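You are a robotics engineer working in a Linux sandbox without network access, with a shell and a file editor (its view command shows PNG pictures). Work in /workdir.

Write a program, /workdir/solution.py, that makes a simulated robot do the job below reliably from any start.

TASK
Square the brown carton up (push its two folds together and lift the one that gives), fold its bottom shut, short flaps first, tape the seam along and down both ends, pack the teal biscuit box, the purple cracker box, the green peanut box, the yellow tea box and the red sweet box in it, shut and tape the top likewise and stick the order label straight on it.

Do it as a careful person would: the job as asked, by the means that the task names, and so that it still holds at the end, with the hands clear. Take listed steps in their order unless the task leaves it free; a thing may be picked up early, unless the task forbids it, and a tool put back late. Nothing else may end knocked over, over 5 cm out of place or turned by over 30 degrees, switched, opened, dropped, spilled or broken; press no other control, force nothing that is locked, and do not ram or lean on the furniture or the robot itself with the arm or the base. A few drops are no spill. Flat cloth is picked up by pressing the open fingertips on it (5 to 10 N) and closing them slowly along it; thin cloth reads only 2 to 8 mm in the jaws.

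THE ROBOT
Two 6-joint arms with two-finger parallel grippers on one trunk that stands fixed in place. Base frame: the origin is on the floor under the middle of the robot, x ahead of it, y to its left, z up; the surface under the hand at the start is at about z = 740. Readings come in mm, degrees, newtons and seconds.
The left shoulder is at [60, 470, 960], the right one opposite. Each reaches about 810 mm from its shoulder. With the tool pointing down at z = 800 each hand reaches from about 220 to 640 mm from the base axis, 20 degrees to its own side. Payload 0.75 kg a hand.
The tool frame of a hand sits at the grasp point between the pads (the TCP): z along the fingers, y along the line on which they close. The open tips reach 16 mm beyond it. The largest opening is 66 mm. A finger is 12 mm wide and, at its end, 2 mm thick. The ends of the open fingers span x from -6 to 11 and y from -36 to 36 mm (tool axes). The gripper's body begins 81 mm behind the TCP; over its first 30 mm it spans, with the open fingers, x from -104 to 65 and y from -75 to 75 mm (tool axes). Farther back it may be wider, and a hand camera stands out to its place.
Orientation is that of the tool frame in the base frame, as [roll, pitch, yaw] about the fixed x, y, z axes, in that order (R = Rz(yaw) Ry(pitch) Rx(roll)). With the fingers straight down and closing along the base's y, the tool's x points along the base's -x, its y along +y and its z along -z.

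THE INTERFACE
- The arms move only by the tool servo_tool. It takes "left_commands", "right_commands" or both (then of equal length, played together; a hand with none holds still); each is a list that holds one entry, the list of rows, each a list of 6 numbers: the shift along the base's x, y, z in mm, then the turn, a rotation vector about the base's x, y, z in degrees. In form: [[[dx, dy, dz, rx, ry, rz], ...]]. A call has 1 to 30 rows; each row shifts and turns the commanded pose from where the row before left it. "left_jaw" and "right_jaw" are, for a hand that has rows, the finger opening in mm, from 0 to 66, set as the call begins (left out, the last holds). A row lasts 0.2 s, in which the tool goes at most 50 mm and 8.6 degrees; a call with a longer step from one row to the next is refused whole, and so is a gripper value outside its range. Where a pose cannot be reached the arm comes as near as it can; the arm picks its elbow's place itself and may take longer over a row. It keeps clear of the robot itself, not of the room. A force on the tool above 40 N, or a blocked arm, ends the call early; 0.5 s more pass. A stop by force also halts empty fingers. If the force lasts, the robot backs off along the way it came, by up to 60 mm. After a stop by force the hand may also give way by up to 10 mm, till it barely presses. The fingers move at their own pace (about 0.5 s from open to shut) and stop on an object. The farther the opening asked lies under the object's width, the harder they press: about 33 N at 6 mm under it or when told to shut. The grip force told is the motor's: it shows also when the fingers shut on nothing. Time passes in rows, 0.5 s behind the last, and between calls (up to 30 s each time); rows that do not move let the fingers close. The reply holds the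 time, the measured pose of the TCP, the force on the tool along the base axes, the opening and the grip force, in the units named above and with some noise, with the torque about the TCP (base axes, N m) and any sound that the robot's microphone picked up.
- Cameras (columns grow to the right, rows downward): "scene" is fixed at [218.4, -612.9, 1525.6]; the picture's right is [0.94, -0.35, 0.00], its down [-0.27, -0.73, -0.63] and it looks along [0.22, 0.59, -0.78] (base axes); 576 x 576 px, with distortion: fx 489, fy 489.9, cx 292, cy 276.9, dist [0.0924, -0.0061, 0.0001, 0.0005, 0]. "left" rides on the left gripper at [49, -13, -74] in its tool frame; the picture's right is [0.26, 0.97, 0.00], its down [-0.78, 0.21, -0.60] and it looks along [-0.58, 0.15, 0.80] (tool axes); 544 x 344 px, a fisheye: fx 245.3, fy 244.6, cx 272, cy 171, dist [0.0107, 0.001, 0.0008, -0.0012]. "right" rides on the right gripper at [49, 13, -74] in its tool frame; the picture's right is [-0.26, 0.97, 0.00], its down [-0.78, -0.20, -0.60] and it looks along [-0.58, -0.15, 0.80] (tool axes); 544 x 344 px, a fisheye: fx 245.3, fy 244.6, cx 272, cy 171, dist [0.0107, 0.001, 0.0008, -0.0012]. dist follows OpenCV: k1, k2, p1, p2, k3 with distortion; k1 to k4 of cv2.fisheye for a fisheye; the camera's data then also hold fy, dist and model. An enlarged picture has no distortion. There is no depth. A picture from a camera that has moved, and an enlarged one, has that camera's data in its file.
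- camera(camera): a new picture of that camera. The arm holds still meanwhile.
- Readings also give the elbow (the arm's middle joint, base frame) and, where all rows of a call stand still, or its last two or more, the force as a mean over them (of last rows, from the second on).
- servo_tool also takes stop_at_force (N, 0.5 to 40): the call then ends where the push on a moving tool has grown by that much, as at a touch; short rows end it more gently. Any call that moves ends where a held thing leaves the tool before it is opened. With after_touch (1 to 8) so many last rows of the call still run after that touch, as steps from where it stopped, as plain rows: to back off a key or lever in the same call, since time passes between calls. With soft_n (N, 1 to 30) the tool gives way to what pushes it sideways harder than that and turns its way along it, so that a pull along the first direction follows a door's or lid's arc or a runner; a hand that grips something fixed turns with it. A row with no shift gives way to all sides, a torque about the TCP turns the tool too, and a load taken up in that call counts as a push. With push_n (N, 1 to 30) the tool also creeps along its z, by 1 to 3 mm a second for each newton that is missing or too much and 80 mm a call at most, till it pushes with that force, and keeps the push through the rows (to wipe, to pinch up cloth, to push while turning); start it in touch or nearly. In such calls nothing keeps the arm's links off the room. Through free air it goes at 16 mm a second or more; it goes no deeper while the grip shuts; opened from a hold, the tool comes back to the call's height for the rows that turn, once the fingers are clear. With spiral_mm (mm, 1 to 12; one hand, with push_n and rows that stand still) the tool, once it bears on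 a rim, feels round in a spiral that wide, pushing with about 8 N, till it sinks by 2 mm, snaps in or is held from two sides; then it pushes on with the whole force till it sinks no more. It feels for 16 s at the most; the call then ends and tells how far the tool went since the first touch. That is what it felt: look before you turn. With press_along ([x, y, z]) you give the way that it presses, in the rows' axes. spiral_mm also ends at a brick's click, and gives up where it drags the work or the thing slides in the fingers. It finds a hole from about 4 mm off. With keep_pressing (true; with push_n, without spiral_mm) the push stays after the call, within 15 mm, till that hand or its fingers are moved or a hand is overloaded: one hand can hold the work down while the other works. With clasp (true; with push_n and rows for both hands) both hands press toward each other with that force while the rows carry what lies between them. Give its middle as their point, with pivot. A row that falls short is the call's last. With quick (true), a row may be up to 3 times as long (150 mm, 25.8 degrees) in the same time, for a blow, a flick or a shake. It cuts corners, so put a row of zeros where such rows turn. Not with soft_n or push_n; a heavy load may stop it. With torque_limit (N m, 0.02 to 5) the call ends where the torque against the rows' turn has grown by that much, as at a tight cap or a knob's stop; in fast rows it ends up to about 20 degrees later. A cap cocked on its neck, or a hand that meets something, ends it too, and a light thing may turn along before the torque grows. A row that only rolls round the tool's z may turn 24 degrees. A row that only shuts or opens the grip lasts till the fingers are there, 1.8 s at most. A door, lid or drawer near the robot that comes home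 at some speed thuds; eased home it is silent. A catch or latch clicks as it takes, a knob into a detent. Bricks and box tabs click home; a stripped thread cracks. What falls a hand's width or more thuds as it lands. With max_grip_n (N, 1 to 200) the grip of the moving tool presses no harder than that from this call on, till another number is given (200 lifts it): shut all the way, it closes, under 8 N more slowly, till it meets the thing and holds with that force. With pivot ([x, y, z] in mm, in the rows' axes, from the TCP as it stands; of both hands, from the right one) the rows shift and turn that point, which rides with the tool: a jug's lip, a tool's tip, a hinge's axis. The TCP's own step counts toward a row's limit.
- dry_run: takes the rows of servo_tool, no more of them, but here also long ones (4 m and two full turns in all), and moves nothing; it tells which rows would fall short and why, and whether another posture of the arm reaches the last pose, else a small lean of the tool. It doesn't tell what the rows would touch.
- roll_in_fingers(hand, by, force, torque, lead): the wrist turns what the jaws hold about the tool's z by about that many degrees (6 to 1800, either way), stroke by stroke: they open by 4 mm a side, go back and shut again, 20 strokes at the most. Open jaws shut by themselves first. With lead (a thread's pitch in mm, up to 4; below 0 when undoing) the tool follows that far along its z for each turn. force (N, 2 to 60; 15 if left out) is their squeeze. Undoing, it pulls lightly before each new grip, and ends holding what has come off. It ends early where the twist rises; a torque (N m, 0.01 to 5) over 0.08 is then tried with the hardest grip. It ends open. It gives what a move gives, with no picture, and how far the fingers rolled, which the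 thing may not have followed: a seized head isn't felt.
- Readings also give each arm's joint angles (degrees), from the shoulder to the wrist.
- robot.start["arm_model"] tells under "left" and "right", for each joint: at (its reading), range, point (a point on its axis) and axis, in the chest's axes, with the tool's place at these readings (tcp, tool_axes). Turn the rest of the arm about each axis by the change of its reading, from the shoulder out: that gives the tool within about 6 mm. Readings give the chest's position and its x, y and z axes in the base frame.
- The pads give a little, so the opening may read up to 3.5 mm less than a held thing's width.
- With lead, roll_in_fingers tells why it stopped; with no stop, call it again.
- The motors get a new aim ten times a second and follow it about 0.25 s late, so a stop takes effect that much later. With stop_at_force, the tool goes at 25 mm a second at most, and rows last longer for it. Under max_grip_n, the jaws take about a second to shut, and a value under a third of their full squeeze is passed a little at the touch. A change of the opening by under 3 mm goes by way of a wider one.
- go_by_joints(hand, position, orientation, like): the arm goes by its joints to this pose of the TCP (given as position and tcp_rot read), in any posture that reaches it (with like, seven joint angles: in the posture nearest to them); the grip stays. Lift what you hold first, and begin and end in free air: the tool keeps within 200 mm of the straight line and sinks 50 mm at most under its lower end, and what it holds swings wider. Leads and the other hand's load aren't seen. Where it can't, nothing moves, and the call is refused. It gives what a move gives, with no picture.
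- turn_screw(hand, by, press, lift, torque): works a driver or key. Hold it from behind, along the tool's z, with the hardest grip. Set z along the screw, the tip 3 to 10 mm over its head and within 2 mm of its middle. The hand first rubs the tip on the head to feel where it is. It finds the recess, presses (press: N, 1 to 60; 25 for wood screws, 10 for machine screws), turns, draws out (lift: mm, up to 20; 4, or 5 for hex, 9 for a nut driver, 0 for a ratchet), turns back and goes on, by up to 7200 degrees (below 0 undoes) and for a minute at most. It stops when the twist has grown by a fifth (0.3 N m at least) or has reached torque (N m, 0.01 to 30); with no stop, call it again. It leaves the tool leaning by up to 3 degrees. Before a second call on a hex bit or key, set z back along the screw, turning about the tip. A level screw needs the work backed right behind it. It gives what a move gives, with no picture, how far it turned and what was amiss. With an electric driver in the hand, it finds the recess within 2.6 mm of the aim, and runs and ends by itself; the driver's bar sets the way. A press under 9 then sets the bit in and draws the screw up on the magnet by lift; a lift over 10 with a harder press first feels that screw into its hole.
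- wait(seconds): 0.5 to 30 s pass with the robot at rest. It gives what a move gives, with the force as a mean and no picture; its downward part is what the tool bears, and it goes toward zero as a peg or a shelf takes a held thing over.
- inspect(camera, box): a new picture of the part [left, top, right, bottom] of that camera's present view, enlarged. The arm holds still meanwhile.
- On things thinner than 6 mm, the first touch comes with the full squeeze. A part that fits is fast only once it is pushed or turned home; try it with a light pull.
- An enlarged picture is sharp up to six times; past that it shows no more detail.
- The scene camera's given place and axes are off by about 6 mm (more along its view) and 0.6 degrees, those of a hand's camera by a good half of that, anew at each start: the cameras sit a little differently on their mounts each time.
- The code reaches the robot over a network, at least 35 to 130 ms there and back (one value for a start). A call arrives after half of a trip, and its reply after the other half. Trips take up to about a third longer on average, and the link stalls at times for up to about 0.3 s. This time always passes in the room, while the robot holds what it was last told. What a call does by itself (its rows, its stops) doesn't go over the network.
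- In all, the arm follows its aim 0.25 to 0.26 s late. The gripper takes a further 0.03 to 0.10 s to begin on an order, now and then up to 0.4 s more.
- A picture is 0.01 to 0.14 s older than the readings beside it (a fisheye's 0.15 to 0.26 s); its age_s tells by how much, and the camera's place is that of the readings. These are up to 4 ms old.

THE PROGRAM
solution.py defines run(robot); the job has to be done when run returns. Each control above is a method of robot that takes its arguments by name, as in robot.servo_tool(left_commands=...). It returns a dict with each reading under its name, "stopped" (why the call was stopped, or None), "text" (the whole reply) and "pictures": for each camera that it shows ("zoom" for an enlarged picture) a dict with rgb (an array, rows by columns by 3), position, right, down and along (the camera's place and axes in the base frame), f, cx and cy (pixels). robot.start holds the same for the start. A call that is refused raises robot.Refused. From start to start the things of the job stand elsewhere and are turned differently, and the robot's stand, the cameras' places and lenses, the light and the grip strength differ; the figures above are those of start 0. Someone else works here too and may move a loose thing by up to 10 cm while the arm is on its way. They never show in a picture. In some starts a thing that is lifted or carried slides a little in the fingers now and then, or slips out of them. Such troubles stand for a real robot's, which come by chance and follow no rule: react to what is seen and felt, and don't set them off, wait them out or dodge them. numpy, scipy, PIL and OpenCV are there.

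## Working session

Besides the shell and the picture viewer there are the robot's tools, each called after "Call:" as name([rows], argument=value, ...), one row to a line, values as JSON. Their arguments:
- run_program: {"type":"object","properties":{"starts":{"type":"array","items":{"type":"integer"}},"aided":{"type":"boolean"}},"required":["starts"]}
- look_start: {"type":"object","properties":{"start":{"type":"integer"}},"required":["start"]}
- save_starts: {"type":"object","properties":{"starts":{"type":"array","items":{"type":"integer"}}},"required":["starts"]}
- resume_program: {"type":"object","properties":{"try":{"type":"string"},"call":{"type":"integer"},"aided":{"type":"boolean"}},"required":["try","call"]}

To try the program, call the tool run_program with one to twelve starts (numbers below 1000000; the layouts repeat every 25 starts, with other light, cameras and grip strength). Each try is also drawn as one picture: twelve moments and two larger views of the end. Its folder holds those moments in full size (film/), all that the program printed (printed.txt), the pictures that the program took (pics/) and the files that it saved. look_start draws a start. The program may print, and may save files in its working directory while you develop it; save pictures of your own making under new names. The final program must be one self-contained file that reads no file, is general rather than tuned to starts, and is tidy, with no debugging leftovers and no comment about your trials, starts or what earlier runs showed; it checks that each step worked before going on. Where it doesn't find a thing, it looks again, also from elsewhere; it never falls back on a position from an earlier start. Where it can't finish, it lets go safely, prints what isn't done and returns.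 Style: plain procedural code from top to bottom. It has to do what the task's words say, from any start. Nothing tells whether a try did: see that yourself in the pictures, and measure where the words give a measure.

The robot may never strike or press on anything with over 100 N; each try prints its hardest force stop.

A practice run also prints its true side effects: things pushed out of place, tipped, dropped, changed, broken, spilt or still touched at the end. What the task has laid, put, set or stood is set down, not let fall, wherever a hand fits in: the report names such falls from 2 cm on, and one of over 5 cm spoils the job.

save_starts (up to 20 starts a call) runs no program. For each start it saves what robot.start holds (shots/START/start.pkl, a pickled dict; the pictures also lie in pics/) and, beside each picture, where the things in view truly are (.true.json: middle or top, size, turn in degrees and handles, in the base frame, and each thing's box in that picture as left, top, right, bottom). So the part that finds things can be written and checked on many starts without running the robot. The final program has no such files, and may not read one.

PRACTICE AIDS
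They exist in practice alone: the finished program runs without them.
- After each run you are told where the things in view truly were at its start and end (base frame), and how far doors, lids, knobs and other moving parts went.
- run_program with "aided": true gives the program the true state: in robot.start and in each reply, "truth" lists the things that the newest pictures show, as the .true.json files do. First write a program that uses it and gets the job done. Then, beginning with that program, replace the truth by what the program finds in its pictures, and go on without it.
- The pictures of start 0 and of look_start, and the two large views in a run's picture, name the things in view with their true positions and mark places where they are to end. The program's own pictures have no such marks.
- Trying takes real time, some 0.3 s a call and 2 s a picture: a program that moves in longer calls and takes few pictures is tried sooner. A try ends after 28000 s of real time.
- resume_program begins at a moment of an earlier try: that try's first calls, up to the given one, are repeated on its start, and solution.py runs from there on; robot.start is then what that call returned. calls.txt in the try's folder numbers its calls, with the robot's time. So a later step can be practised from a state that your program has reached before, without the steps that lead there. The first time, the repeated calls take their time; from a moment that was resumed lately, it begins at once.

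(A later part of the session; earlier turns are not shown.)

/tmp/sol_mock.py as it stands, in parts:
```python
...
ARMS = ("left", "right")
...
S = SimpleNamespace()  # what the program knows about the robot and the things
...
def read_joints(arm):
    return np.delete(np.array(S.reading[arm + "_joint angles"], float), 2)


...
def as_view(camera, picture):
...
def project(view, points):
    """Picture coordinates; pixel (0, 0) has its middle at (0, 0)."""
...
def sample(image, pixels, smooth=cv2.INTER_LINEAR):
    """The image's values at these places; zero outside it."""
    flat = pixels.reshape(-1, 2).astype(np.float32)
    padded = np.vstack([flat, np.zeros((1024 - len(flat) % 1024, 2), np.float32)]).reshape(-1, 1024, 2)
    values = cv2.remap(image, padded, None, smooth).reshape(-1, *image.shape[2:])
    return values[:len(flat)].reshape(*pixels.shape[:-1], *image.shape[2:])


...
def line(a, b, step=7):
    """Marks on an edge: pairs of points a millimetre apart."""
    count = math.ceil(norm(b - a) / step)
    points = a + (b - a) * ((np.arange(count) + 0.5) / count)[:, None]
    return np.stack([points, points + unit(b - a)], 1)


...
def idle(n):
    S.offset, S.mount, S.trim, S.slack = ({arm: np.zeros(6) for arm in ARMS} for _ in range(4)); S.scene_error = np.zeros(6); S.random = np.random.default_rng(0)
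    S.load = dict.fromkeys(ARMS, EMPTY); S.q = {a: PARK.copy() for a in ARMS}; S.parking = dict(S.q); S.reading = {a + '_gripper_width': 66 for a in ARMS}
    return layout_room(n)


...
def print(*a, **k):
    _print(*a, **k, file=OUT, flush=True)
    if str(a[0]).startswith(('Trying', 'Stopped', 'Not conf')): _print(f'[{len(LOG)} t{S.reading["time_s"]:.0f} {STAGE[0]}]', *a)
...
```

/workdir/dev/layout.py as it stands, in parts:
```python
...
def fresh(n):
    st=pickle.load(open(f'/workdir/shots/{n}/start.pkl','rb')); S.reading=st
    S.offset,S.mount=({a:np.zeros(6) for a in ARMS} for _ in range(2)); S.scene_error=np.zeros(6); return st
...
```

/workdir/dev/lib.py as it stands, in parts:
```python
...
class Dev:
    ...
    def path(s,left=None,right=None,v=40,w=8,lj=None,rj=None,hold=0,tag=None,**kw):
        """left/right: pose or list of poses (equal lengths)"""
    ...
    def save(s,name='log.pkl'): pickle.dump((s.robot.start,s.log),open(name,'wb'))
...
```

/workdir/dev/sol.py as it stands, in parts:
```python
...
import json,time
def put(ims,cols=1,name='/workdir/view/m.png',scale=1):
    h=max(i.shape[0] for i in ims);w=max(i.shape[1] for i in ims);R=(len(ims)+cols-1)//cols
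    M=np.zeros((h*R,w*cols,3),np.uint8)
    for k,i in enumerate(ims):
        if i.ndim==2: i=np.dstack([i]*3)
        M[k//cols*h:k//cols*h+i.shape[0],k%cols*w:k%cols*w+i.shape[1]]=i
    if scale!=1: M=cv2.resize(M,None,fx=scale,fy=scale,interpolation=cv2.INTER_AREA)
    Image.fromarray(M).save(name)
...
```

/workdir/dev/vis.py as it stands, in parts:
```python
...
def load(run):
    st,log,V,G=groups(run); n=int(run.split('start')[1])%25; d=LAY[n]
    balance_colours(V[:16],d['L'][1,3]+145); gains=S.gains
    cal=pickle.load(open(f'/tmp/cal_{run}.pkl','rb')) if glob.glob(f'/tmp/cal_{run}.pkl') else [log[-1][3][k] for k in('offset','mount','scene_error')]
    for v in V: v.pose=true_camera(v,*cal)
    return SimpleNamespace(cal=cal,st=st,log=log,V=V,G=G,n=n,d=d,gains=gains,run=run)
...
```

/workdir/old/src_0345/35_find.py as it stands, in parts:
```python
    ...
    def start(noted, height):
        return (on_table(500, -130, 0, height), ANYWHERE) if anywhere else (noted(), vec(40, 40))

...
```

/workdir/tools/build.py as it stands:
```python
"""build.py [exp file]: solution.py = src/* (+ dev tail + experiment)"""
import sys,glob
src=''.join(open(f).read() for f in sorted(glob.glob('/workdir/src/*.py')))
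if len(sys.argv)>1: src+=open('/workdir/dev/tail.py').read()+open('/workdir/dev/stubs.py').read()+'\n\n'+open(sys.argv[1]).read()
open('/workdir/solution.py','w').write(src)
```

```bash
cd /workdir; cat src/30_things.py src/33_match.py src/75_flip.py
```

```text
# ---------------------------------------------------------------- the things
# A standing carton's frame lies on the table under its middle: u (x) along it to the left, v (y) towards the robot.

HALF_LONG, HALF_WIDE, HEIGHT, CARD, FLAP = 113.5, 78.5, 115, 3.5, 76
LEGS = 74  # how much higher it stands while it is bottom up, on its open top flaps
RIGHT_END, LEFT_END, NEAR, FAR = range(4)
SPRUNG_BACK = 52  # the angle at which a long flap rests once it has been folded
SIDES = ((180, 111.75, 109, 144), (0, 111.75, 109, 144), (90, 76.75, 113, 214), (-90, 76.75, 113, 214))  # way out, reach, hinge height, width
BOXES = {"teal": vec(115, 50, 36), "green": vec(90, 45, 34), "yellow": vec(80, 52, 42),
         "purple": vec(110, 48, 40), "red": vec(70, 40, 26)}  # in the best order for packing
LABEL, LABEL_HEIGHT = vec(114, 76), 815
ROLL, ROLLER, ROLLER_RADIUS, GUN_HEIGHT = vec(35.5, 8.5, 0), vec(141.5, -50.5, 0), 12, 769
GUN = [block(pose(ROLL - UP * 2, rz(a)), (106, 42, 54)) for a in (0, 45, 90, 135)] + [
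    between((-154, -28, -15), (-33, -7, 15)), between((129, -62, -29), (153, -24, 29)), between((60, -55, -29), (135, -20, 25))]
FEEDER = [between((-36, -58, -75), (88, 58, 0)), between((-57, -38, -2), (0, 38, 0))]  # in the label's frame, which overhangs at -x


def on_table(x, y, turn, height=0):
    return pose((x, y, TABLE + height), rz(turn))


def turn_of(T):
    return heading(T[:3, 0])


def lying(T, angle):
    """A lying carton's frame is on the table under its lowest wall, with x towards its top end and y towards the left fold.

    Its angle is that of the short walls: 2 when flat, 90 when square.
    """
    return SimpleNamespace(pose=T, angle=angle, legs=None)


def standing(T, legs, flaps=(0, 0, 0, 0)):
    return SimpleNamespace(pose=T, legs=legs, flaps=list(flaps))


def changed(thing, **fields):
    return SimpleNamespace(**{**vars(thing), **fields})


def with_flaps(carton, angles):
    return changed(carton, flaps=[angles.get(side, angle) for side, angle in enumerate(carton.flaps)])


def is_shut(carton):
    return carton.legs is not None and min(carton.flaps) > 80


def flap_frame(carton, side, angle):
    """On the middle of a flap's hinge: x out of its outer face, z towards its free edge."""
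    way_out, reach, height, _ = SIDES[side]
    return carton.pose @ pose(UP * (carton.legs + height), rz(way_out)) @ pose((reach, 0, 0), ry(-angle))


def tube_blocks(tube):
    rise = vec(0, -cos(tube.angle), sin(tube.angle)) * 150
    corners, blocks = [vec(0, 110, CARD), vec(0, -110, CARD), vec(0, -110, CARD) + rise, vec(0, 110, CARD) + rise], []
    for a, b in zip(corners, corners[1:] + corners[:1]):
        wall = tube.pose @ pose((a + b) / 2, frame((1, 0, 0), a - b))
        for along, length, slit in ((0, HEIGHT - 8, 0), (-92.5, 78, 6), (92.5, 78, 6)):
            blocks.append(block(wall @ pose((CARD / 2, 0, along)), (CARD, norm(b - a) - slit, length)))
    return blocks


def carton_blocks(carton):
    """The carton's sheets of card, each with x outwards."""
    if carton.legs is None:
        return tube_blocks(carton)
    blocks = [block(carton.pose @ pose(UP * (carton.legs + CARD), ry(90)), (2 * CARD, 2 * HALF_WIDE, 2 * HALF_LONG))]
    for side, angle in enumerate(carton.flaps):
        height, width = carton.legs + SIDES[side][2], SIDES[side][3]
        blocks.append(block(flap_frame(carton, side, 0) @ pose(-UP * height / 2), (CARD, width + 13, height)))
        blocks.append(block(flap_frame(carton, side, angle) @ pose(UP * FLAP / 2), (CARD, width, FLAP)))
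    return blocks


def note_carton(carton):
    S.carton, S.place["carton"], S.room["carton"] = carton, carton.pose, carton_blocks(carton)


def note_place(name, T):
    S.place[name] = T
    S.room[name] = [block(T, S.sizes[name])] if name in BOXES else placed(T, GUN if name == "gun" else FEEDER)


def note_neighbours():
    """The things of another job stand to the right of the gun: a low tray in front, taller parts behind it."""
    y = S.place["gun"][1, 3]
    S.room["neighbours"] = [between((200, -1200, 700), (900, y - 90, 792)), between((480, -1200, 700), (900, y - 108, 862))]


# ---------------------------------------------------------------- matching a model of a thing to pictures

WOOD = vec(170, 138, 99)
HUES = {"teal": (183, 24, 0.10), "green": (120, 50, 0.07), "yellow": (48, 12, 0.20), "purple": (334, 25, 0.08),
        "red": (5, 15, 0.18), "tape": (29, 12, 0.48), "card": (31, 12, 0.16)}  # hue, its tolerance, least saturation
BUDGET, BEAM = 250000, 6


def balance_colours(views, middle):
    """Each camera's gains are to give the table the colour of its wood."""
    table = np.array(list(itertools.product(range(280, 640, 15), middle + np.arange(-300, 301, 15), [TABLE])))
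    colours = {view.camera: [] for view in views}
    for view in views:
        pixels = project(view, table)
        colours[view.camera].extend(sample(view.rgb, pixels)[sample(view.free, pixels, cv2.INTER_NEAREST) > 0])
    S.gains = {camera: WOOD / np.median(seen, 0) for camera, seen in colours.items()}


def picture_map(view, kind, shrink):
    """For the picture, shrunk by this factor: its edges' structure tensor, or how much each pixel has of a colour."""
    def ramp(values, low, high):
        return np.clip((values - low) / (high - low), 0, 1)

    def shrunk(image):
        return cv2.GaussianBlur(cv2.resize(image, None, fx=1 / shrink, fy=1 / shrink, interpolation=cv2.INTER_AREA), (0, 0), 0.8)

    if (kind, shrink) in view.maps:
        return view.maps[kind, shrink]
    rgb = np.float32(view.rgb * S.gains[view.camera])
    if kind == "edges":
        logs = np.log(shrunk(rgb) + 25)
        logs = 2.5 * logs - 1.5 * logs.mean(2, keepdims=True)
        gx, gy = (cv2.Sobel(logs, cv2.CV_32F, *axis, scale=1 / 8) for axis in ((1, 0), (0, 1)))
        image = np.dstack([(gx * gx).mean(2), (gx * gy).mean(2), (gy * gy).mean(2)])
        if shrink > 1:
            image = 0.4 * image + 0.5 * shrink * shrunk(picture_map(view, kind, 1))
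    else:
        hue, saturation, value = cv2.split(cv2.cvtColor(cv2.GaussianBlur(rgb, (0, 0), 0.8), cv2.COLOR_RGB2HSV))
        saturation *= value / (value + 25)
        if kind in HUES:
            middle, tolerance, least = HUES[kind]
            image = shrunk(ramp(np.abs(wrap(hue - middle)), tolerance, 0.6 * tolerance) * ramp(saturation, least, least + 0.08))
        else:
            image = shrunk(ramp(saturation, 0.28, 0.18) * (ramp(value, 120, 170) if kind == "white" else ramp(value, 135, 95)))
    view.maps[kind, shrink] = image
    return image


def line(a, b, step=7):
    """Marks on an edge: pairs of points a millimetre apart."""
    count = math.ceil(norm(b - a) / step)
    points = a + (b - a) * ((np.arange(count) + 0.5) / count)[:, None]
    return np.stack([points, points + unit(b - a)], 1)


def outline(blocks, step=7):
    corners = np.array(list(itertools.product((-1, 1), repeat=3)))
    return np.vstack([line(*apply(b.pose, np.array([p, q]) * b.half), step) for b in blocks
                      for p, q in itertools.combinations(corners, 2) if (p != q).sum() == 1 and norm((p - q) * b.half) > 9])


def rectangle(T, half, step):
    corners = apply(T, [(x * half[0], y * half[1], 0) for x, y in ((1, 1), (-1, 1), (-1, -1), (1, -1), (1, 1))])
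    return np.vstack([line(a, b, step) for a, b in itertools.pairwise(corners)])


def ring(middle, radius, count=36):
    return np.array([[middle + rz(a + da)[:, 0] * radius for da in (0, 57 / radius)] for a in np.arange(count) * 360 / count])


def model_of(blocks, edges, *patches):
    """What a thing looks like. A patch is a colour, what a point is worth with that colour and without it, and the points."""
    parts = [("edges", (0.75, -0.25), edges)] + [(kind, worth, points[:, None]) for kind, worth, points in patches]
    return SimpleNamespace(blocks=blocks, parts=parts)


def depth_map(view, blocks):
    """How far a quarter-size picture sees before the fingers, an arm or one of the blocks gets in the way."""
    if "depth" not in view.maps:
        free = view.free[2::4, 2::4]
        directions = local_rays(view, np.dstack(np.meshgrid(*(np.arange(n) * 4 + 1.5 for n in free.shape[::-1]))))
        view.maps["depth"] = directions, free * first_hit(np.zeros(3), directions, placed(inverse(view.pose), view.arms))
    directions, depth = view.maps["depth"]
    return np.float32(np.minimum(depth, first_hit(np.zeros(3), directions, placed(inverse(view.pose), blocks))))


def sights_of(views, name):
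    """The views, each with how far it sees among the things other than this one."""
    others = [b for thing, blocks in S.room.items() if thing not in (name, "table", "bench", "poster", "neighbours") for b in blocks]
    others += [b for arm in ARMS if S.load[arm].name != name for b in placed(where(arm), S.load[arm].blocks)]
    return [SimpleNamespace(view=view, depth=depth_map(view, others) + 5) for view in views]


def in_sight(sight, points):
    depth = sample(sight.depth, project(sight.view, points) / 4 - 0.375, cv2.INTER_NEAREST)
    return depth > norm(points - sight.view.pose[:3, 3])


def evidence(sight, model, poses, blur, every=1, first=0):
    """For each part of the model, in each of the poses: how well each of its marks shows, and whether it is in sight."""
    view, found = sight.view, []
    eyes = np.einsum("ni,nij->nj", view.pose[:3, 3] - poses[:, :3, 3], poses[:, :3, :3])[:, None]
    shrink = 2 ** int(np.clip(round(math.log2(blur * view.focal[0] / np.median(norm(eyes)) / 2)), 0, 3))
    for kind, _, marks in model.parts:
        marks = marks[97 * first % min(every, len(marks))::every]
        pixels = project(view, marks.reshape(-1, 3) @ poses[:, :3, :3].transpose(0, 2, 1) + poses[:, None, :3, 3])
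        pixels, distance = pixels.reshape(len(poses), *marks.shape[:2], 2), norm(marks[:, 0] - eyes)
        at = pixels[:, :, 0] + 0.5
        clear = (sample(sight.depth, at / 4 - 0.5, cv2.INTER_NEAREST) > distance) & ~hidden(eyes, marks[:, 0], model.blocks, 2)
        shows = sample(picture_map(view, kind, shrink), at / shrink - 0.5)
        if kind == "edges":
            (c, s), (xx, xy, yy) = np.moveaxis(pixels[:, :, 1] - pixels[:, :, 0], -1, 0), np.moveaxis(shows, -1, 0)
            along = np.abs(xx * c * c + 2 * xy * c * s + yy * s * s) / (c * c + s * s + 1e-9)
            across = np.maximum(np.sqrt(np.abs(xx + yy - along)) - 2 * np.sqrt(along), 0)
            shows = across / (across + 0.025)
        found.append((shows, clear))
    return found


def scores(sights, model, poses, blur):
    """The more poses there are, the fewer of the marks are used."""
    every = math.ceil(len(sights) * min(len(poses) * sum(len(marks) for *_, marks in model.parts) / BUDGET, 25))
    return every * np.concatenate([
        sum(((without + (worth - without) * shows) * clear).sum(1) for k, sight in enumerate(sights)
            for (_, (worth, without), _), (shows, clear) in zip(model.parts, evidence(sight, model, some, blur, every, k)))
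        for some in np.array_split(poses, math.ceil(len(poses) / 4000))])


def appraise(sights, model, T):
    """For each part of the model in this pose: how well it shows on average, and how many times over it is in sight."""
    parts = zip(*(evidence(sight, model, T[None], 2) for sight in sights))
    return [vec(np.sum(shows * clear) / max(np.sum(clear), 1), np.sum(clear) / clear.shape[-1])
            for shows, clear in (map(np.array, zip(*part)) for part in parts)]


def fit(sights, model, guess, span, step=14, plane=np.eye(4)):
    """The model's best pose within span (x, y, turn) of the guess. It moves in this plane of its own frame."""
    def poses(moves):
        T, c, s = np.tile(np.eye(4), (len(moves), 1, 1)), np.cos(np.radians(moves[:, 2])), np.sin(np.radians(moves[:, 2]))
        T[:, :2, 3], T[:, 0, 0], T[:, 0, 1], T[:, 1, 0], T[:, 1, 1] = moves[:, :2], c, -s, s, c
        return guess @ plane @ T @ inverse(plane)

    def merits(moves, blur):
        return scores(sights, model, poses(moves), blur) - np.minimum(norm(moves[:, :2]) / 10, 8)

    steps = step * vec(1, 1, 57 / norm(model.parts[0][2][:, 0, :2]).max())
    moves = np.array(list(itertools.product(*(np.arange(-n, n + 1) for n in np.round(span / steps))))) * steps
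    while len(moves) > 600:
        moves = moves[np.argsort(-merits(moves, step))[:len(moves) // 4]]
    for level in itertools.count():
        merit = merits(moves, steps[0])
        best = moves[np.argsort(-merit)[:max(2, 3 * BEAM >> level)]]
        if steps[0] < 1:
            return SimpleNamespace(pose=poses(best)[0], score=merit.max(), parts=appraise(sights, model, poses(best)[0]))
        steps /= 2
        nearby = np.array(list(itertools.product((-1, 0, 1), repeat=3)))
        moves = np.unique(np.round(best[:, None] / steps + nearby).reshape(-1, 3), axis=0) * steps


# ---------------------------------------------------------------- turning the carton over

CLASP_HEIGHT, CLASP_LIFT, CLASP_FORCE = 112, 165, 8


def turning_over(start, end, sense):
    """The poses of the carton's frame, raised to the height at which it is clasped: up, round and down."""
    stages = [(0, CLASP_HEIGHT), *((t, CLASP_LIFT) for t in np.linspace(0, 1, 13)), (1, CLASP_LIFT - 15),
              (1, LEGS + HEIGHT - CLASP_HEIGHT)]
    poses = [stepped(start, difference(start, end) * t) @ pose(UP * height, rx(sense * 180 * t)) for t, height in stages]
    for C in poses[1:-2]:
        C[0, 3] += max(0, 350 - apply(C, (HALF_LONG, 0, 0))[0])
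    return poses


def clasp_way(poses, side, turns):
    """A hand's way on the carton's left (1) or right (-1) end, from clear of the wall to clear of it again."""
    way = [C @ tip(vec(side * HALF_LONG, 0, 0), R) for C, R in zip(poses, turns)]
    return [shifted(way[0], poses[0][:3, 0] * 18 * side + UP * 8), *way, shifted(way[-1], poses[-1][:3, 0] * 15 * side + UP * 10)]


def driver_options(start, end):
    """The left hand turns the carton with its spread fingertips, on which it rocks to keep off the table."""
    options = []
    for sense, roll, first, last in itertools.product((1, -1), (0, 180), (15, 30, 42), (20, 32, 45)):
        pitches = [first] + [0] * 13 + [-0.7 * last, -last]
        way = clasp_way(turning_over(start, end, sense), 1, [aim(180, 90 - pitch, roll) for pitch in pitches])
        options.append(option(way, (first + last) / 20))
    return options


def pivot_options(poses, wall=math.inf):
    """The carton turns on the right hand's closed fingertips. The hand keeps off a wall that rises this far above them."""
    options = []
    for oblique, tilt, roll in itertools.product((-55, -45, -35, -20), (36, 50, 60, 70), (-60, 0, 60, 120, 180)):
        R = aim(oblique, tilt, roll)
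        body = apply(tip(vec(0, 0, 0), R), surface(hand_blocks("right")))
        if R[0, 2] > 0.42 and body[body[:, 2] < wall + 15, 0].max(initial=-math.inf) < -18:
            options.append(option(clasp_way(poses, -1, itertools.repeat(R)), 25 * (1 - R[0, 2])))
    return options


def clasp(poses, drivers, pivots, outcomes):
    """Both hands press on the carton's ends while they take it through the poses. The last outcome is the one intended."""
    ways = [approach("left", drivers, 60, "the carton's left end", ["carton"], least=0).way,
            approach("right", pivots, 0, "the carton's right end", ["carton"], least=0).way]
    step, shares = difference(poses[0], look_again("carton") @ poses[0]), np.r_[1, np.linspace(1, 0, len(poses)), 0]
    fading = [stepped(C, step * share) @ inverse(C) for C, share in zip([poses[0], *poses, poses[-1]], shares)]
    left_way, right_way = (list(np.array(fading) @ way) for way in ways)
    left, right = ([pressing(T, sign * CLASP_FORCE * C[:3, 0]) for T, C in zip(way[1:], poses)]
                   for way, sign in ((left_way, -1), (right_way, 1)))
    settle(*ARMS)
    S.rivals = outcomes
    S.mislaid.add("carton")
    both([left_way[1], left[0]], [right_way[1], right[0]], speed=6, hold=2)
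    mark("clasped")
    both(left[1:], right[1:], speed=11, turn=5, hold=2)
    mark("moved")
    both(left_way[-2:], right_way[-2:], speed=8)
    note_carton(S.rivals.pop())
    park(*ARMS)
    find("carton")


def turning_options(carton, place):
    poses = turning_over(carton.pose, place, 0)
    return poses, driver_options(carton.pose, place), pivot_options(poses)


def turn_over(place):
    clasp(*turning_options(S.carton, place), [S.carton, standing(place, 0)])


def sliding_options(carton, place):
    """The left hand's spread fingertips and the right hand's closed ones shove the carton along the table."""
    poses = [stepped(carton.pose, difference(carton.pose, place) * t) @ pose(UP * (70 + carton.legs / 2)) for t in np.linspace(0, 1, 6)]
    drivers = [option(clasp_way(poses, 1, itertools.repeat(aim(180, tilt))), abs(tilt - 50) / 5) for tilt in (35, 42, 50, 60)]
    return poses, drivers, pivot_options(poses, surface(carton_blocks(carton))[:, 2].max() - poses[0][2, 3])


def slide_carton(place):
    park(*ARMS)
    step = difference(S.carton.pose, place)
    clasp(*sliding_options(S.carton, place), [changed(S.carton, pose=stepped(S.carton.pose, step * t)) for t in (0.5, 1)])
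```

```bash
cd /workdir; cat src/70_tape.py; cat dev/b1.py dev/stubs.py; cat tools/mockall.sh tools/mres.sh tools/mk.sh
```

```text
# ---------------------------------------------------------------- taping

HANDLE = vec(-37.3, -17.7, -16.4)
GUN_HELD = pose((-51, -17.7, -8.8), ry(-51.6) @ aim(0, 0, 180))  # lifted, it swings till its handle rests on the hand


def gun_load(held):
    """The gun as a load, given the tool's pose in the gun's frame."""
    to_tool = inverse(held)
    return load_of("gun", placed(to_tool, GUN), 5.5, apply(to_tool, (20, 0, 0)), apply(to_tool, ROLLER), seat=-1)


SEATED_GUN = gun_load(GUN_HELD)


def gun_options(G, heights=(110, 45, 0)):
    """The fingers astride the front of the handle; a little askew where the wrist needs that."""
    options = []
    for pitch, lean, turn in itertools.product((33, 22), (0, -6, 6, -11, 11), (0, -5, 5)):
        grasp = tip(HANDLE, rz(turn) @ rx(lean) @ ry(-pitch) @ aim(0, 0, 180), vec(0, 0, 16))
        options.append(option([shifted(G @ grasp, UP * up) for up in heights], (33 - pitch) / 5 + abs(lean) / 2 + abs(turn) / 2, grasp=grasp))
    return options


def put_gun_back():
    home = S.home["gun"]
    above = approach("right", gun_options(home, (115, 75)), 22, "the gun's place", least=-3)
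    T = home @ above.grasp
    run_way("right", above.way[1])
    settle("right", within=4)
    run_way("right", shifted(T, UP * 45), speed=15)
    S.load["right"] = EMPTY
    note_place("gun", S.home.pop("gun"))
    run_regardless("right", [pressing(shifted(T, UP * 25), UP * 3), pressing(shifted(T, UP * 2), UP)], speed=6, hold=2)
    run_way("right", goal("right"), 50, hold=2)
    run_way("right", shifted(T, UP * 60), speed=15)


def gun_at(carton, held, u, above, lean):
    """The tool pose that has the roller's axis over the seam, this far above the top, with the gun leaning along it."""
    R = carton.pose[:3, :3] @ ry(-lean) @ np.column_stack([(0, 0, -1), (-1, 0, 0), (0, 1, 0)])
    roller = apply(carton.pose, (u, 0, carton.legs + HEIGHT + above))
    T = tip(roller, R, ROLLER) @ held
    for _ in range(0 if held is GUN_HELD else 12):  # where it sits otherwise than planned, the gun may have to be a little askew
        wrist = apply(T, (0, 0, -HAND))
        if norm(wrist - SHOULDER["right"]) > UPPER_ARM + FOREARM - 9:
            T = about(roller, rotation(unit(np.cross(wrist - roller, SHOULDER["right"] - wrist)) / 2)) @ T
    return T


def holds_gun():
    return 16 < opening("right") < 30


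def fetch_gun():
    """Gripped lightly, the gun swings to its seat as it is lifted."""
    T = close_in("right", "gun", gun_options(S.place["gun"]), 50).way[-1]
    S.mislaid.add("gun")
    run_way("right", shifted(T, UP * 40), speed=20)
    settle("right")
    run_way("right", T, speed=12)
    run_way("right", T, 0, hold=6, max_grip_n=18)
    mark("gun gripped")
    if not holds_gun():
        raise Trouble("the fingers missed the gun's handle")
    S.home.setdefault("gun", S.place["gun"])
    take_up("right", SEATED_GUN, GUN_HELD)
    run_way("right", shifted(T, UP * 125), speed=12)
    run_way("right", goal("right"), 0, hold=2, max_grip_n=200)
    mark("gun lifted")
    measure_gun()


def measure_gun():
    """Finds how the gun sits in the hand."""
    guess = where("right") @ inverse(S.held)
    sights = sights_of(views_of(apply(guess, ROLL), 420), "gun")
    found = fit(sights, gun_model(), guess, (14, 14, 21), 7, pose(S.held[:3, 3], rx(90)))
    if not holds_gun() or found.parts[0][0] < 0.35:
        raise Trouble("the gun does not sit properly in the hand")
    S.held = inverse(found.pose) @ where("right")
    S.load["right"] = gun_load(S.held)


def taping_way(carton, held):
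    """Up the right end, along the seam and down the left end, hopping over the edges: the stages of the gun's way."""
    wall = HALF_LONG + ROLLER_RADIUS
    stages = dict(start=[(-wall - 30, -25, 8), (-wall - 14, -47, 8)], first_end=[(-wall, -47, 8), (-wall, -7, 8)],
                  hop_up=[(-wall - 4, -3, 8), (-wall - 3, 27, 3), (-101, 27, 0)], first_half=[(-101, 12, 0), (-50, 12, 0)],
                  second_half=[(0, 12, 0), (98, 12, 0)],
                  hop_down=[(98, 22, 0), *((108, 22, lean) for lean in (-10, -22, -34, -46, -58)), (wall + 7, 16, -58), (wall + 7, -7, -58)],
                  last_end=[(wall, -7, -58), (wall, -42, -58)], cut=[(wall, -42, lean) for lean in (-49, -40, -32)],
                  away=[(wall + 40, -40, -32), (wall + 30, 50, -25), (40, 70, 0)])
    return SimpleNamespace(**{name: [gun_at(carton, held, *place) for place in places] for name, places in stages.items()})


def taping_options(carton, held=GUN_HELD):
    return [option([T for stage in vars(taping_way(carton, held)).values() for T in stage])]


def steadying_options(carton):
    """The left hand's closed fingertips on the far edge of the top, clear of the gun."""
    return [option([on_top(carton, 60, -62, above, towards, tilt) for above in (45, 6, 0)], abs(towards - 130) / 3 + (tilt - 58) / 2)
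            for towards in (120, 130, 140) for tilt in (58, 66)]


def tape_seam():
    def roll(stage, force, speed):
        run_way("right", [pressing(T, force) for T in stage], speed=speed, turn=5, hold=1)

    def measured_way():
        measure_gun()
        return taping_way(S.carton, S.held)

    approach("right", taping_options(S.carton, S.held), opening("right"), "the seam", ["carton", "left"], least=-5)
    look_again("carton")
    way, u = measured_way(), S.carton.pose[:3, 0]
    mark("gun ready")
    run_way("right", way.start, speed=20)
    settle("right")
    run_way("right", way.first_end[0], speed=4)
    roll(way.first_end[:1], u * 9, 4)
    mark("touch")
    roll(way.first_end[1:], u * 9, 5)
    mark("first end")
    run_way("right", way.hop_up, speed=6)
    way = measured_way()
    run_way("right", shifted(way.hop_up[-1], -UP * 5), speed=6)
    settle("right")
    roll(way.first_half[:1], -UP * 8, 4)
    mark("landed")
    roll(way.first_half[1:], -UP * 8, 8)
    mark("first half")
    if norm(apply(where("right") - goal("right"), S.load["right"].contact)) > 18:
        raise Trouble("the roller did not get on to the carton's top")
    run_way("left", [goal("left"), shifted(goal("left"), UP * 30)], speed=15)
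    steady = approach("left", steadying_options(S.carton), 0, "the carton's top", ["carton", "right"]).way
    run_way("left", [steady[1], pressing(steady[2], -UP * 18)], speed=10)
    mark("steady")
    roll(way.second_half, -UP * 8, 8)
    mark("second half")
    run_way("right", way.hop_down, speed=6)
    way = measured_way()
    run_way("right", way.hop_down[-1], speed=6)
    settle("right")
    roll(way.last_end[:1], -u * 10, 4)
    mark("touch")
    roll(way.last_end[1:], -u * 10, 5)
    mark("last end")
    roll(way.cut, -u * 8, 5)
    mark("cut")
    run_way("right", way.away[0], speed=8)
    run_way("right", way.away[1:], speed=20)
    mark("away")
    run_way("left", steady[::-1], speed=20)


def bare_places():
    """Where along the seam and down the ends the pictures show no tape."""
    views, top, bare = views_near("carton"), S.carton.pose @ pose(UP * (S.carton.legs + HEIGHT)), []
    places = {"middle of the seam": (top, -45, 45)}
    for side, T in (("left", top), ("right", top @ pose(R=rz(180)))):
        places |= {f"{side} part of the seam": (T, 60, 100), f"{side} end": (T @ pose((HALF_LONG, 0, 0), ry(90)), 14, 34)}
    for what, (face, start, end) in places.items():
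        def contrasts():
            return [contrast for view in views if (contrast := tape_shows(view, face, start, end)) is not None]

        if max(contrasts(), default=0) < TAPE_CONTRAST:
            views += peer(apply(face, (start, 0, 0)), face[:3, 2])
        if max(contrasts(), default=1) < TAPE_CONTRAST:
            bare.append(what)
    return bare
from data import *
B1=[f'079_start{n}' for n in (100,101,102,103,106,108,109,111,118,119,123)]
def loadb(run,first=None):
    st,log=getlog(run); files=sorted((f for f in glob.glob(f'/workdir/runs/{run}/pics/*.png') if '/000_' not in f),key=lambda f:int(f.split('/')[-1].split('_')[0]))
    idx={}; k=0
    for n,e in enumerate(log):
        if e[0] in('camera','inspect'): idx[n]=files[k]; k+=1
    return SimpleNamespace(run=run,st=st,log=log,idx=idx,tags=[n+1 for n,e in enumerate(log) if 'tag' in e[3]])
def setS(state): vars(S).update({k:(dict(v) if isinstance(v,dict) else list(v) if isinstance(v,list) else v) for k,v in state.items()})
def at(R,n):
    """state after call n (1-based); the pictures that end there; truth"""
    V=[];m=n-1;t={}
    while m>=0 and R.log[m][0] in('camera','inspect','wait'):
        name,kw,r,st=R.log[m]
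        if m<n-1 and 'tag' in st: break
        if name!='wait':
            setS(st); key=kw['camera'] if name=='camera' else 'zoom'; pic=dict(r['pictures'][key]); pic['rgb']=np.array(Image.open(R.idx[m]).convert('RGB'))
            V.insert(0,as_view(kw['camera'],pic))
            for x in r.get('truth') or []: t.setdefault(x['name'].replace('brown carton ',''),x)
        m-=1
    setS(R.log[n-1][3]); TRUTH.clear(); TRUTH.update(t)
    return V
def around(view,im,point,mm,size=300):
    c=project(view,point); h=max(12,mm/2*view.focal[0]/norm(point-view.pose[:3,3]))
    M=np.array([[size/2/h,0,size/2-c[0]*size/2/h],[0,size/2/h,size/2-c[1]*size/2/h]])
    return cv2.warpAffine(im,M,(size,size),flags=cv2.INTER_CUBIC),M
def label_im(im,text):
    im=im.copy(); cv2.putText(im,text,(3,14),0,.5,(255,255,0),1); return im


# ======== dev helpers
def felt(arm): return np.array(S.reading[arm + "_contact_force"], float)
def mark(tag):
    if MOCK[0]: return
    show(tag, [a for a in ARMS if not parked(a)], S.carton.pose if 'carton' in vars(S) else np.eye(4))
    if MARK: MARK[0](tag)
MARK = []
def true_carton():
    K = carton_truth()
    if abs(K[2, 0]) < 0.7 or any(abs(v['now'] - 90) > 35 for k, v in TRUTH.items() if k == 'back wall'): return true_tube()
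    W = work(K); legs = LEGS if K[2, 0] < 0 else 0; end = 'bottom' if legs else 'top'; c = standing(W, legs)
    for k, v in TRUTH.items():
        if end + ' flap' in k:
            p = apply(inverse(W), v['pivot']); c.flaps[(LEFT_END if p[0] > 0 else RIGHT_END) if abs(p[0]) > abs(p[1]) else (NEAR if p[1] > 0 else FAR)] = round(v['now'])
    return c
def true_place(name):
    t = next((v for k, v in TRUTH.items() if (k.startswith(name) and k.endswith('box')) or (name in ('gun', 'label') and k.endswith(name))), None)
    return t and pose(t['centre'], rz(t['yaw'] + 90 * (name == 'label')))
def bshow():
    if MOCK[0] or not TRUTH: return
    W = S.carton.pose
    print('   boxes', ' '.join(f"{k.split()[0]} {apply(inverse(W), v['centre']).round().astype(int)} y{wrap(v['yaw'] - turn_of(W) - 90, 180):.0f} t{v['tilt']}" for k, v in TRUTH.items() if k.endswith('box') and norm(apply(inverse(W), v['centre'])[:2]) < 130))
def mock_width(arm):
    p = apply(goal(arm), [(0, 0, 6), FINGERTIP])
    if S.load[arm].name in (*BOXES, 'gun'): return opening(arm)
    for name, blocks in S.room.items():
        if (name in BOXES or name == 'gun') and distances(p, stacked(blocks)).min() < -3: return 22 if name == 'gun' else BOXES[name][1] - 2
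    return 0
def why(arm, options, jaw, ignore=(), load=EMPTY, n=6):
    other = ARMS[arm == 'left']; room = {**S.room, other: arm_blocks(other, S.q[other], opening(other))}; out = []
    for k, o in enumerate(options):
        best = None
        for q in solutions(arm, o.way[0]):
            path = follow(arm, q, o.way)
            if path and (best is None or ease(path) > ease(best)): best = path
        if best is None:
            out.append((-99, f'{k}: no path; reachable ' + ''.join('y' if solutions(arm, T) else 'n' for T in o.way))); continue
        P = np.array(best); c = {name: min(clearance(arm, q, stacked(b), jaw, load) for q in best) for name, b in room.items() if name not in ignore}
        out.append((min(ease(best), 8) + min(8, *c.values()), f"{k}: ease {ease(best):.0f} q {P.min(0).round().astype(int)}..{P.max(0).round().astype(int)} " + ' '.join(f'{a} {b:.0f}' for a, b in c.items() if b < 16)))
    for e, t in sorted(out, key=lambda x: -x[0])[:n]: print('   ', t)
_approach = approach
def approach(arm, options, jaw, what, ignore=(), least=3):
    try: return _approach(arm, options, jaw, what, ignore, least)
    except Trouble as e:
        if 'cannot get at' in str(e): why(arm, options, jaw, ignore, S.load[arm])
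        raise
def true_tube():
    walls = {k: v for k, v in TRUTH.items() if k.endswith('wall')}
    k, b = next(iter(walls.items())); ax = vec(*b['axis']); yaw = heading(ax if ax[0] > 0 else -ax)
    angle = 180 - b['now'] if k == 'back wall' else b['now']
    if 'brown carton' in TRUTH: return lying(on_table(*TRUTH['brown carton']['centre'][:2], TRUTH['brown carton']['yaw'] + 90), angle)
    y = {'back wall': -150 * cos(angle), 'left wall': 110 - 75 * cos(angle) + 1.75 * sin(angle), 'right wall': -110 - 75 * cos(angle) - 1.75 * sin(angle)}[k]
    return lying(on_table(*b['centre'][:2], yaw) @ pose((0, -y, 0)), angle)
def layout_room(n):
    d = pickle.load(open('/workdir/dev/layouts.pkl', 'rb'))[n % 25]
    S.room, S.place, S.sizes, S.packed, S.rivals, S.mislaid, S.home, S.doubts = furniture(), {}, dict(BOXES), [], [], set(), {}, []
    for k, T in d['boxes'].items(): note_place(k, T)
    note_place('label', d['L']); note_place('gun', d['G']); note_neighbours(); note_carton(lying(d['F'], 2))
    S.leftmost = max(S.place[k][1, 3] for k in BOXES) + 10; S.middle = d['L'][1, 3] + 145
    return d
def idle(n):
    S.offset, S.mount, S.trim, S.slack = ({arm: np.zeros(6) for arm in ARMS} for _ in range(4)); S.scene_error = np.zeros(6); S.random = np.random.default_rng(0)
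    S.load = dict.fromkeys(ARMS, EMPTY); S.q = {a: PARK.copy() for a in ARMS}; S.parking = dict(S.q); S.reading = {a + '_gripper_width': 66 for a in ARMS}
    return layout_room(n)
#!/bin/bash
# mockall.sh n n n : mock runs in the background on a copy of solution.py
cp /workdir/solution.py /tmp/sol_mock.py; rm -f /tmp/mk*
echo "$@" | tr ' ' '\n' | SOL=/tmp/sol_mock.py OMP_NUM_THREADS=1 OPENBLAS_NUM_THREADS=1 nice -n 19 xargs -P 2 -I{} sh -c 'timeout 400 python3 /workdir/tools/mock2.py {} > /tmp/mk{} 2>&1'
for n in "$@"; do echo "-- $n: $(grep -v '^!!' /tmp/mk$n | grep -v 'mock ok' | cut -c1-150 | tail -4 | tr '\n' '|') $(grep -E '^== (slide|drag|clear_left|put_box)|pulled' /tmp/mm$n | awk '{print $2=="pulled"?"pull":$2}' | sort | uniq -c | tr -s ' \n' ' ')"; done
#!/bin/bash
# mk.sh run from to [all]: the marks between two calls
f=$(ls /workdir/runs/$1/marks.txt)
awk -v a=$2 -v b=$3 -v all=$4 '{ if (match($0,/^ *[<[][0-9]+[]>]/)) {s=substr($0,RSTART,RLENGTH); gsub(/[^0-9]/,"",s); n=s+0} else if (match($0,/ call [0-9]+/)) {n=substr($0,RSTART+6,RLENGTH-6)+0}; if (n>=a && n<=b && (all!="" || $0 ~ /^(==|  <|Trying|Stopped|   ->)|STOP/)) print substr($0,1,210)}' $f
```

```bash
cd /workdir; cat dev/top.py | head -40; python3 - <<'E'
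import pickle, numpy as np
L=pickle.load(open('/workdir/dev/layouts.pkl','rb'))
for n in range(25):
    d=L[n]; print(n,'F',d['F'][:2,3].round(),'L',d['L'][:2,3].round(),'G',d['G'][:2,3].round(),' '.join(f"{k[0]}{T[:2,3].round().astype(int)}" for k,T in d['boxes'].items()))
E
ls shots | head -30; sed -n 1,200p src/20_calib.py | grep -n "def " 
```

```text
from sol import *
COL={'teal':(0,180,180),'green':(0,140,0),'yellow':(210,190,0),'purple':(160,40,140),'red':(220,0,0),'gun':(255,100,0),'label':(0,0,0),'carton':(140,90,40),'neighbours':(150,150,150)}
def top(text='',extra=()):
    im=np.full((330,560,3),255,np.uint8); px=lambda P:np.int32(np.column_stack([(520-P[:,1])/2,(780-P[:,0])/2]))
    for a in ARMS:
        for r in (540,640): cv2.circle(im,tuple(int(v) for v in px(SHOULDER[a][None])[0]),r//2,(200,200,255),1)
    cv2.line(im,(0,270),(560,270),(0,0,0)); cv2.line(im,(260,265),(260,275),(0,0,0))
    for k,bs in [*S.room.items(),*extra]:
        if k in COL:
            for b in bs: cv2.polylines(im,[cv2.convexHull(px(apply(b.pose,np.array(list(itertools.product((-1,1),repeat=3)))*b.half)))],True,COL[k],2 if k in BOXES else 1)
    cv2.putText(im,text,(3,320),0,.5,(0,0,0),1); return im
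0 F [395. -79.] L [ 644. -261.] G [ 523. -430.] t[352 155] p[529 162] g[664 102] y[ 649 -109] r[580 -25]
1 F [ 419. -212.] L [ 638. -373.] G [ 436. -551.] t[369 -20] p[334  86] g[510 -49] y[ 657 -172] r[533  33]
2 F [434.  50.] L [ 649. -145.] G [ 456. -318.] t[359 225] p[319 326] g[509 253] y[667 123] r[606 313]
3 F [ 451. -241.] L [ 630. -308.] G [ 551. -589.] t[356 -28] p[362  61] g[ 672 -112] y[564 -43] r[552  37]
4 F [434. 100.] L [649. -95.] G [ 473. -266.] t[359 275] p[364 355] g[639 344] y[481 369] r[689 211]
5 F [395. -32.] L [ 629. -179.] G [ 575. -346.] t[389 160] p[345 254] g[648  76] y[648 248] r[528 206]
6 F [ 425. -118.] L [ 630. -317.] G [ 511. -487.] t[393  70] p[328 170] g[627 -53] y[592 155] r[543  64]
7 F [412. -12.] L [ 622. -222.] G [ 518. -386.] t[335 173] p[362 275] g[498 191] y[671 126] r[597 271]
8 F [347.  13.] L [ 637. -191.] G [ 500. -375.] t[464 193] p[323 226] g[581  68] y[635 245] r[586 -61]
9 F [398.  49.] L [ 639. -126.] G [ 548. -349.] t[353 225] p[343 319] g[630 161] y[490 261] r[606 283]
10 F [435.  39.] L [ 633. -108.] G [ 486. -308.] t[469 217] p[397 302] g[693 186] y[591 227] r[668 325]
11 F [ 347. -158.] L [ 585. -325.] G [ 424. -522.] t[579  72] p[319  36] g[425 104] y[612 -44] r[ 576 -176]
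12 F [362. -67.] L [ 616. -258.] G [ 430. -450.] t[362 116] p[422 207] g[627 143] y[529 117] r[556 -36]
13 F [ 418. -159.] L [ 626. -325.] G [ 500. -540.] t[435  18] p[403 111] g[631  95] y[ 668 -180] r[536  52]
14 F [407. -43.] L [ 619. -205.] G [ 496. -390.] t[354 167] p[379 253] g[602  85] y[520 167] r[653 234]
15 F [ 402. -193.] L [ 565. -354.] G [ 510. -535.] t[457  67] p[316 122] g[ 604 -235] y[613 -31] r[563  96]
16 F [372.  -7.] L [ 640. -134.] G [ 522. -369.] t[328 166] p[336 263] g[578  98] y[555 230] r[694 200]
17 F [ 436. -146.] L [ 627. -228.] G [ 565. -472.] t[351  69] p[324 168] g[540  26] y[672 147] r[564 116]
18 F [ 395. -105.] L [ 634. -298.] G [ 517. -475.] t[491  66] p[349 131] g[ 626 -112] y[490 165] r[650 136]
19 F [478. -87.] L [ 683. -130.] G [ 590. -399.] t[411 126] p[399 203] g[538 171] y[681 170] r[621  71]
20 F [407.   4.] L [ 633. -195.] G [ 480. -380.] t[365 171] p[330 254] g[532 234] y[677 227] r[600  54]
21 F [434.  50.] L [ 649. -145.] G [ 456. -318.] t[359 225] p[364 305] g[668 220] y[504 305] r[667 115]
22 F [379.  66.] L [ 618. -134.] G [ 470. -310.] t[378 231] p[378 304] g[512 245] y[625 290] r[668 145]
23 F [ 434. -100.] L [ 649. -295.] G [ 467. -473.] t[359  75] p[364 155] g[ 628 -102] y[481 104] r[574  81]
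24 F [363. -19.] L [ 634. -106.] G [ 471. -361.] t[341 154] p[356 260] g[518 176] y[475 263] r[567  47]
0
1
10
11
12
13
14
15
16
17
18
19
2
20
21
22
23
24
3
4
5
6
7
8
9
16:def true_camera(view, offset, mount, scene_error):
24:def as_view(camera, picture):
42:def look(camera):
46:def distortion(view, r):
55:def project(view, points):
66:def local_rays(view, pixels):
75:def rays(view, pixels):
79:def sample(image, pixels, smooth=cv2.INTER_LINEAR):
87:def plane_features(view, plane, extent, step=1.2):
104:def matched_points(views, features, strict):
129:def adjust(views, bundle, heights=None):
131:    def cameras(x, among):
174:def calibrate(views):
190:def survey(middle):
```

```bash
cd /workdir; sed -n 1,125p src/20_calib.py
```

```text
# ---------------------------------------------------------------- cameras and their calibration

SURVEY = np.array([[29, 32, 60, 0, 86, 91], [79, 9, 124, -77, 73, 161], [56, -9, 141, -53, 79, 38],
                   [67, -4, 126, -80, 66, -12], [27, 29, 72, 32, 82, -8], [10, 37, 66, 59, 88, -140],
                   [-19, -21, 148, 75, 54, -38]], float)
TEXTURED_PLANES = ((pose((0, 0, 770)), (250, 760, -700, 420)),
                   (pose((810, 0, 850), frame((-0.87, 0, 0.49), (0, 1, 0))), (-130, 160, -900, 400)))
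OPEN_FINGERS = np.array([[(0, 116), (55, 124), (196, 94), (198, 132), (144, 242), (114, 320), (130, 344), (0, 344)],
                         [(349, 132), (332, 160), (351, 260), (356, 344), (544, 344), (534, 236), (505, 216), (470, 214)]])
SHUT_FINGERS = np.array([[(150, 150), (195, 150), (274, 114), (276, 150), (262, 240), (255, 320), (262, 344), (80, 344)],
                         [(274, 114), (262, 150), (264, 260), (264, 344), (450, 344), (425, 215), (405, 185), (360, 170)]])


def true_camera(view, offset, mount, scene_error):
    if view.camera == "scene":
        return stepped(view.given, scene_error)
    arm = view.camera
    local = inverse(forward(arm, view.q)) @ view.given
    return forward(arm, view.q + offset[arm]) @ stepped(local, mount[arm])


def as_view(camera, picture):
    u, _, vt = np.linalg.svd(np.column_stack([picture[k] for k in ("right", "down", "along")]))
    view = SimpleNamespace(camera=camera, rgb=np.ascontiguousarray(picture["rgb"]),
                           given=pose(picture["position"], u @ vt), model=picture.get("model"),
                           dist=picture.get("dist"), centre=vec(picture["cx"], picture["cy"]),
                           focal=vec(picture["f"], picture.get("fy", picture["f"])),
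                           q=None if camera == "scene" else read_joints(camera))
    view.pose = true_camera(view, S.offset, S.mount, S.scene_error)
    view.arms = [b for arm in ARMS if arm != camera for b in arm_blocks(arm, S.q[arm], opening(arm))]
    view.free, view.maps = np.ones(view.rgb.shape[:2], np.uint8), {}
    if view.model == "fisheye":
        free = cv2.circle(0 * view.free, (272, 171), 266, 1, -1)
        for finger in SHUT_FINGERS + (OPEN_FINGERS - SHUT_FINGERS) * opening(camera) / 66:
            cv2.fillPoly(free, [finger.astype(np.int32)], 0)
        view.free = free if camera == "left" else free[:, ::-1].copy()
    return view


def look(camera):
    return as_view(camera, call("camera", camera=camera)["pictures"][camera])


def distortion(view, r):
    """The factor by which the lens stretches the radius r."""
    if not view.model:
        return 1 + 0 * r
    k = view.dist if view.model == "fisheye" else (view.dist[0], view.dist[1], view.dist[4], 0)
    r2 = r * r
    return 1 + r2 * (k[0] + r2 * (k[1] + r2 * (k[2] + r2 * k[3])))


def project(view, points):
    """Picture coordinates; pixel (0, 0) has its middle at (0, 0)."""
    x, y, z = np.float32(np.tensordot(view.pose[:3, :3].T, points, (1, -1)).T - view.pose[:3, 3] @ view.pose[:3, :3]).T
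    across = np.sqrt(x * x + y * y) + 1e-6
    r = np.minimum(np.arctan2(across, z), 1.5)
    if view.model != "fisheye":
        r = np.tan(np.minimum(r, 1.1))
    scale = r * distortion(view, r) / across
    return np.stack([p * scale * f + c - 0.5 for p, f, c in zip((x, y), view.focal.tolist(), view.centre.tolist())], -1)


def local_rays(view, pixels):
    p = (np.asarray(pixels, float) + 0.5 - view.centre) / view.focal
    seen = r = norm(p) + 1e-9
    for _ in range(6):
        r = seen / distortion(view, r)
    angle = r if view.model == "fisheye" else np.arctan(r)
    return np.concatenate([p * (np.sin(angle) / seen)[..., None], np.cos(angle)[..., None]], -1)


def rays(view, pixels):
    return local_rays(view, pixels) @ view.pose[:3, :3].T


def sample(image, pixels, smooth=cv2.INTER_LINEAR):
    """The image's values at these places; zero outside it."""
    flat = pixels.reshape(-1, 2).astype(np.float32)
    padded = np.vstack([flat, np.zeros((1024 - len(flat) % 1024, 2), np.float32)]).reshape(-1, 1024, 2)
    values = cv2.remap(image, padded, None, smooth).reshape(-1, *image.shape[2:])
    return values[:len(flat)].reshape(*pixels.shape[:-1], *image.shape[2:])


def plane_features(view, plane, extent, step=1.2):
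    """Keypoints of the picture as it would look from straight above the plane."""
    x, y = np.meshgrid(np.arange(extent[0], extent[1], step), np.arange(extent[3], extent[2], -step))
    points = apply(plane, np.dstack([x, y, 0 * x]))
    pixels = project(view, points)
    flat = sample(cv2.cvtColor(view.rgb, cv2.COLOR_RGB2GRAY), pixels, cv2.INTER_CUBIC)
    usable = sample(view.free, pixels, cv2.INTER_NEAREST) * (unit(view.pose[:3, 3] - points) @ plane[:3, 2] > 0.3)
    sift = cv2.SIFT_create(1200, contrastThreshold=0.02)
    keys, marks = sift.detectAndCompute(flat, cv2.erode(usable, np.ones((7, 7))))
    if marks is None:
        keys, marks = [], np.zeros((0, 128), np.float32)
    at = (np.array([k.pt for k in keys]).reshape(-1, 2) - 0.25) * step
    points = apply(plane, np.column_stack([extent[0] + at[:, 0], extent[3] - at[:, 1], 0 * at[:, 0]]))
    return SimpleNamespace(points=points, rays=local_rays(view, project(view, points)),
                           marks=np.sqrt(marks / marks.sum(1, keepdims=True)), turns=vec(*[k.angle for k in keys]))


def matched_points(views, features, strict):
    """Points seen in three or more views: for each sighting its view, its point's number, its ray and its place."""
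    first = np.cumsum([0] + [len(f.points) for f in features])
    links = [np.zeros((0, 2), int)]
    for (i, a), (j, b) in itertools.combinations(enumerate(features), 2):
        if min(len(a.points), len(b.points)) < 5:
            continue
        alike = a.marks @ b.marks.T
        alike[norm(a.points[:, None] - b.points) > (60 if strict else 130)] = 0
        alike[np.abs(wrap(a.turns[:, None] - b.turns)) > 25] = 0
        if strict:
            A, B = views[i].pose, views[j].pose
            planes = unit(np.cross(A[:3, 3] - B[:3, 3], a.rays @ A[:3, :3].T))
            alike[np.abs(planes @ B[:3, :3] @ b.rays.T) > 0.015] = 0
        partner, (second, best) = alike.argmax(1), np.partition(alike, -2, axis=1)[:, -2:].T
        good = (alike.argmax(0)[partner] == np.arange(len(partner))) & (1 - best < 0.5 * (1 - np.maximum(second, 0.8)))
        if good.sum() >= 4:
            links.append(np.column_stack([first[i] + np.flatnonzero(good), first[j] + partner[good]]))
    links = np.vstack(links)
    label = connected_components(coo_matrix((np.ones(len(links)), links.T), shape=(first[-1],) * 2), False)[1]
    kept = np.flatnonzero(np.bincount(label)[label] >= 3)
    return (np.searchsorted(first, kept, "right") - 1, label[kept],
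```

```bash
cd /workdir; python3 tools/build.py exp/full.py >/dev/null; cat > /tmp/edge.py <<'E'
import sys; sys.path.insert(0,'/workdir/dev')
from sol import *
import pickle
ims=[]
for n in (0,1,2,4,8,11,14,17,19,20,23,24):
    st=pickle.load(open(f'/workdir/shots/{n}/start.pkl','rb')); d=idle(n); S.reading=st
    for a in ARMS: S.q[a]=read_joints(a)
    v=as_view('scene',st['pictures']['scene'])
    x,y=np.meshgrid(np.arange(900,150,-2.5),np.arange(700,-200,-2.5),indexing='ij')
    im=sample(v.rgb,project(v,np.dstack([x,y,0*x+740]))).copy()
    yy=int((700-S.leftmost)/2.5); cv2.line(im,(yy,0),(yy,300),(0,255,0),1)
    for t in range(0,700,100): cv2.line(im,(int((700-t)/2.5),290),(int((700-t)/2.5),300),(255,255,255),1)
    cv2.putText(im,f'{n} {S.leftmost:.0f}',(3,14),0,.5,(255,255,0),1); ims.append(im)
Image.fromarray(np.vstack([np.hstack(ims[i:i+4]) for i in (0,4,8)])).save('/workdir/view/m.png')
E
timeout 100 python3 /tmp/edge.py
```

```text
(no output)
```

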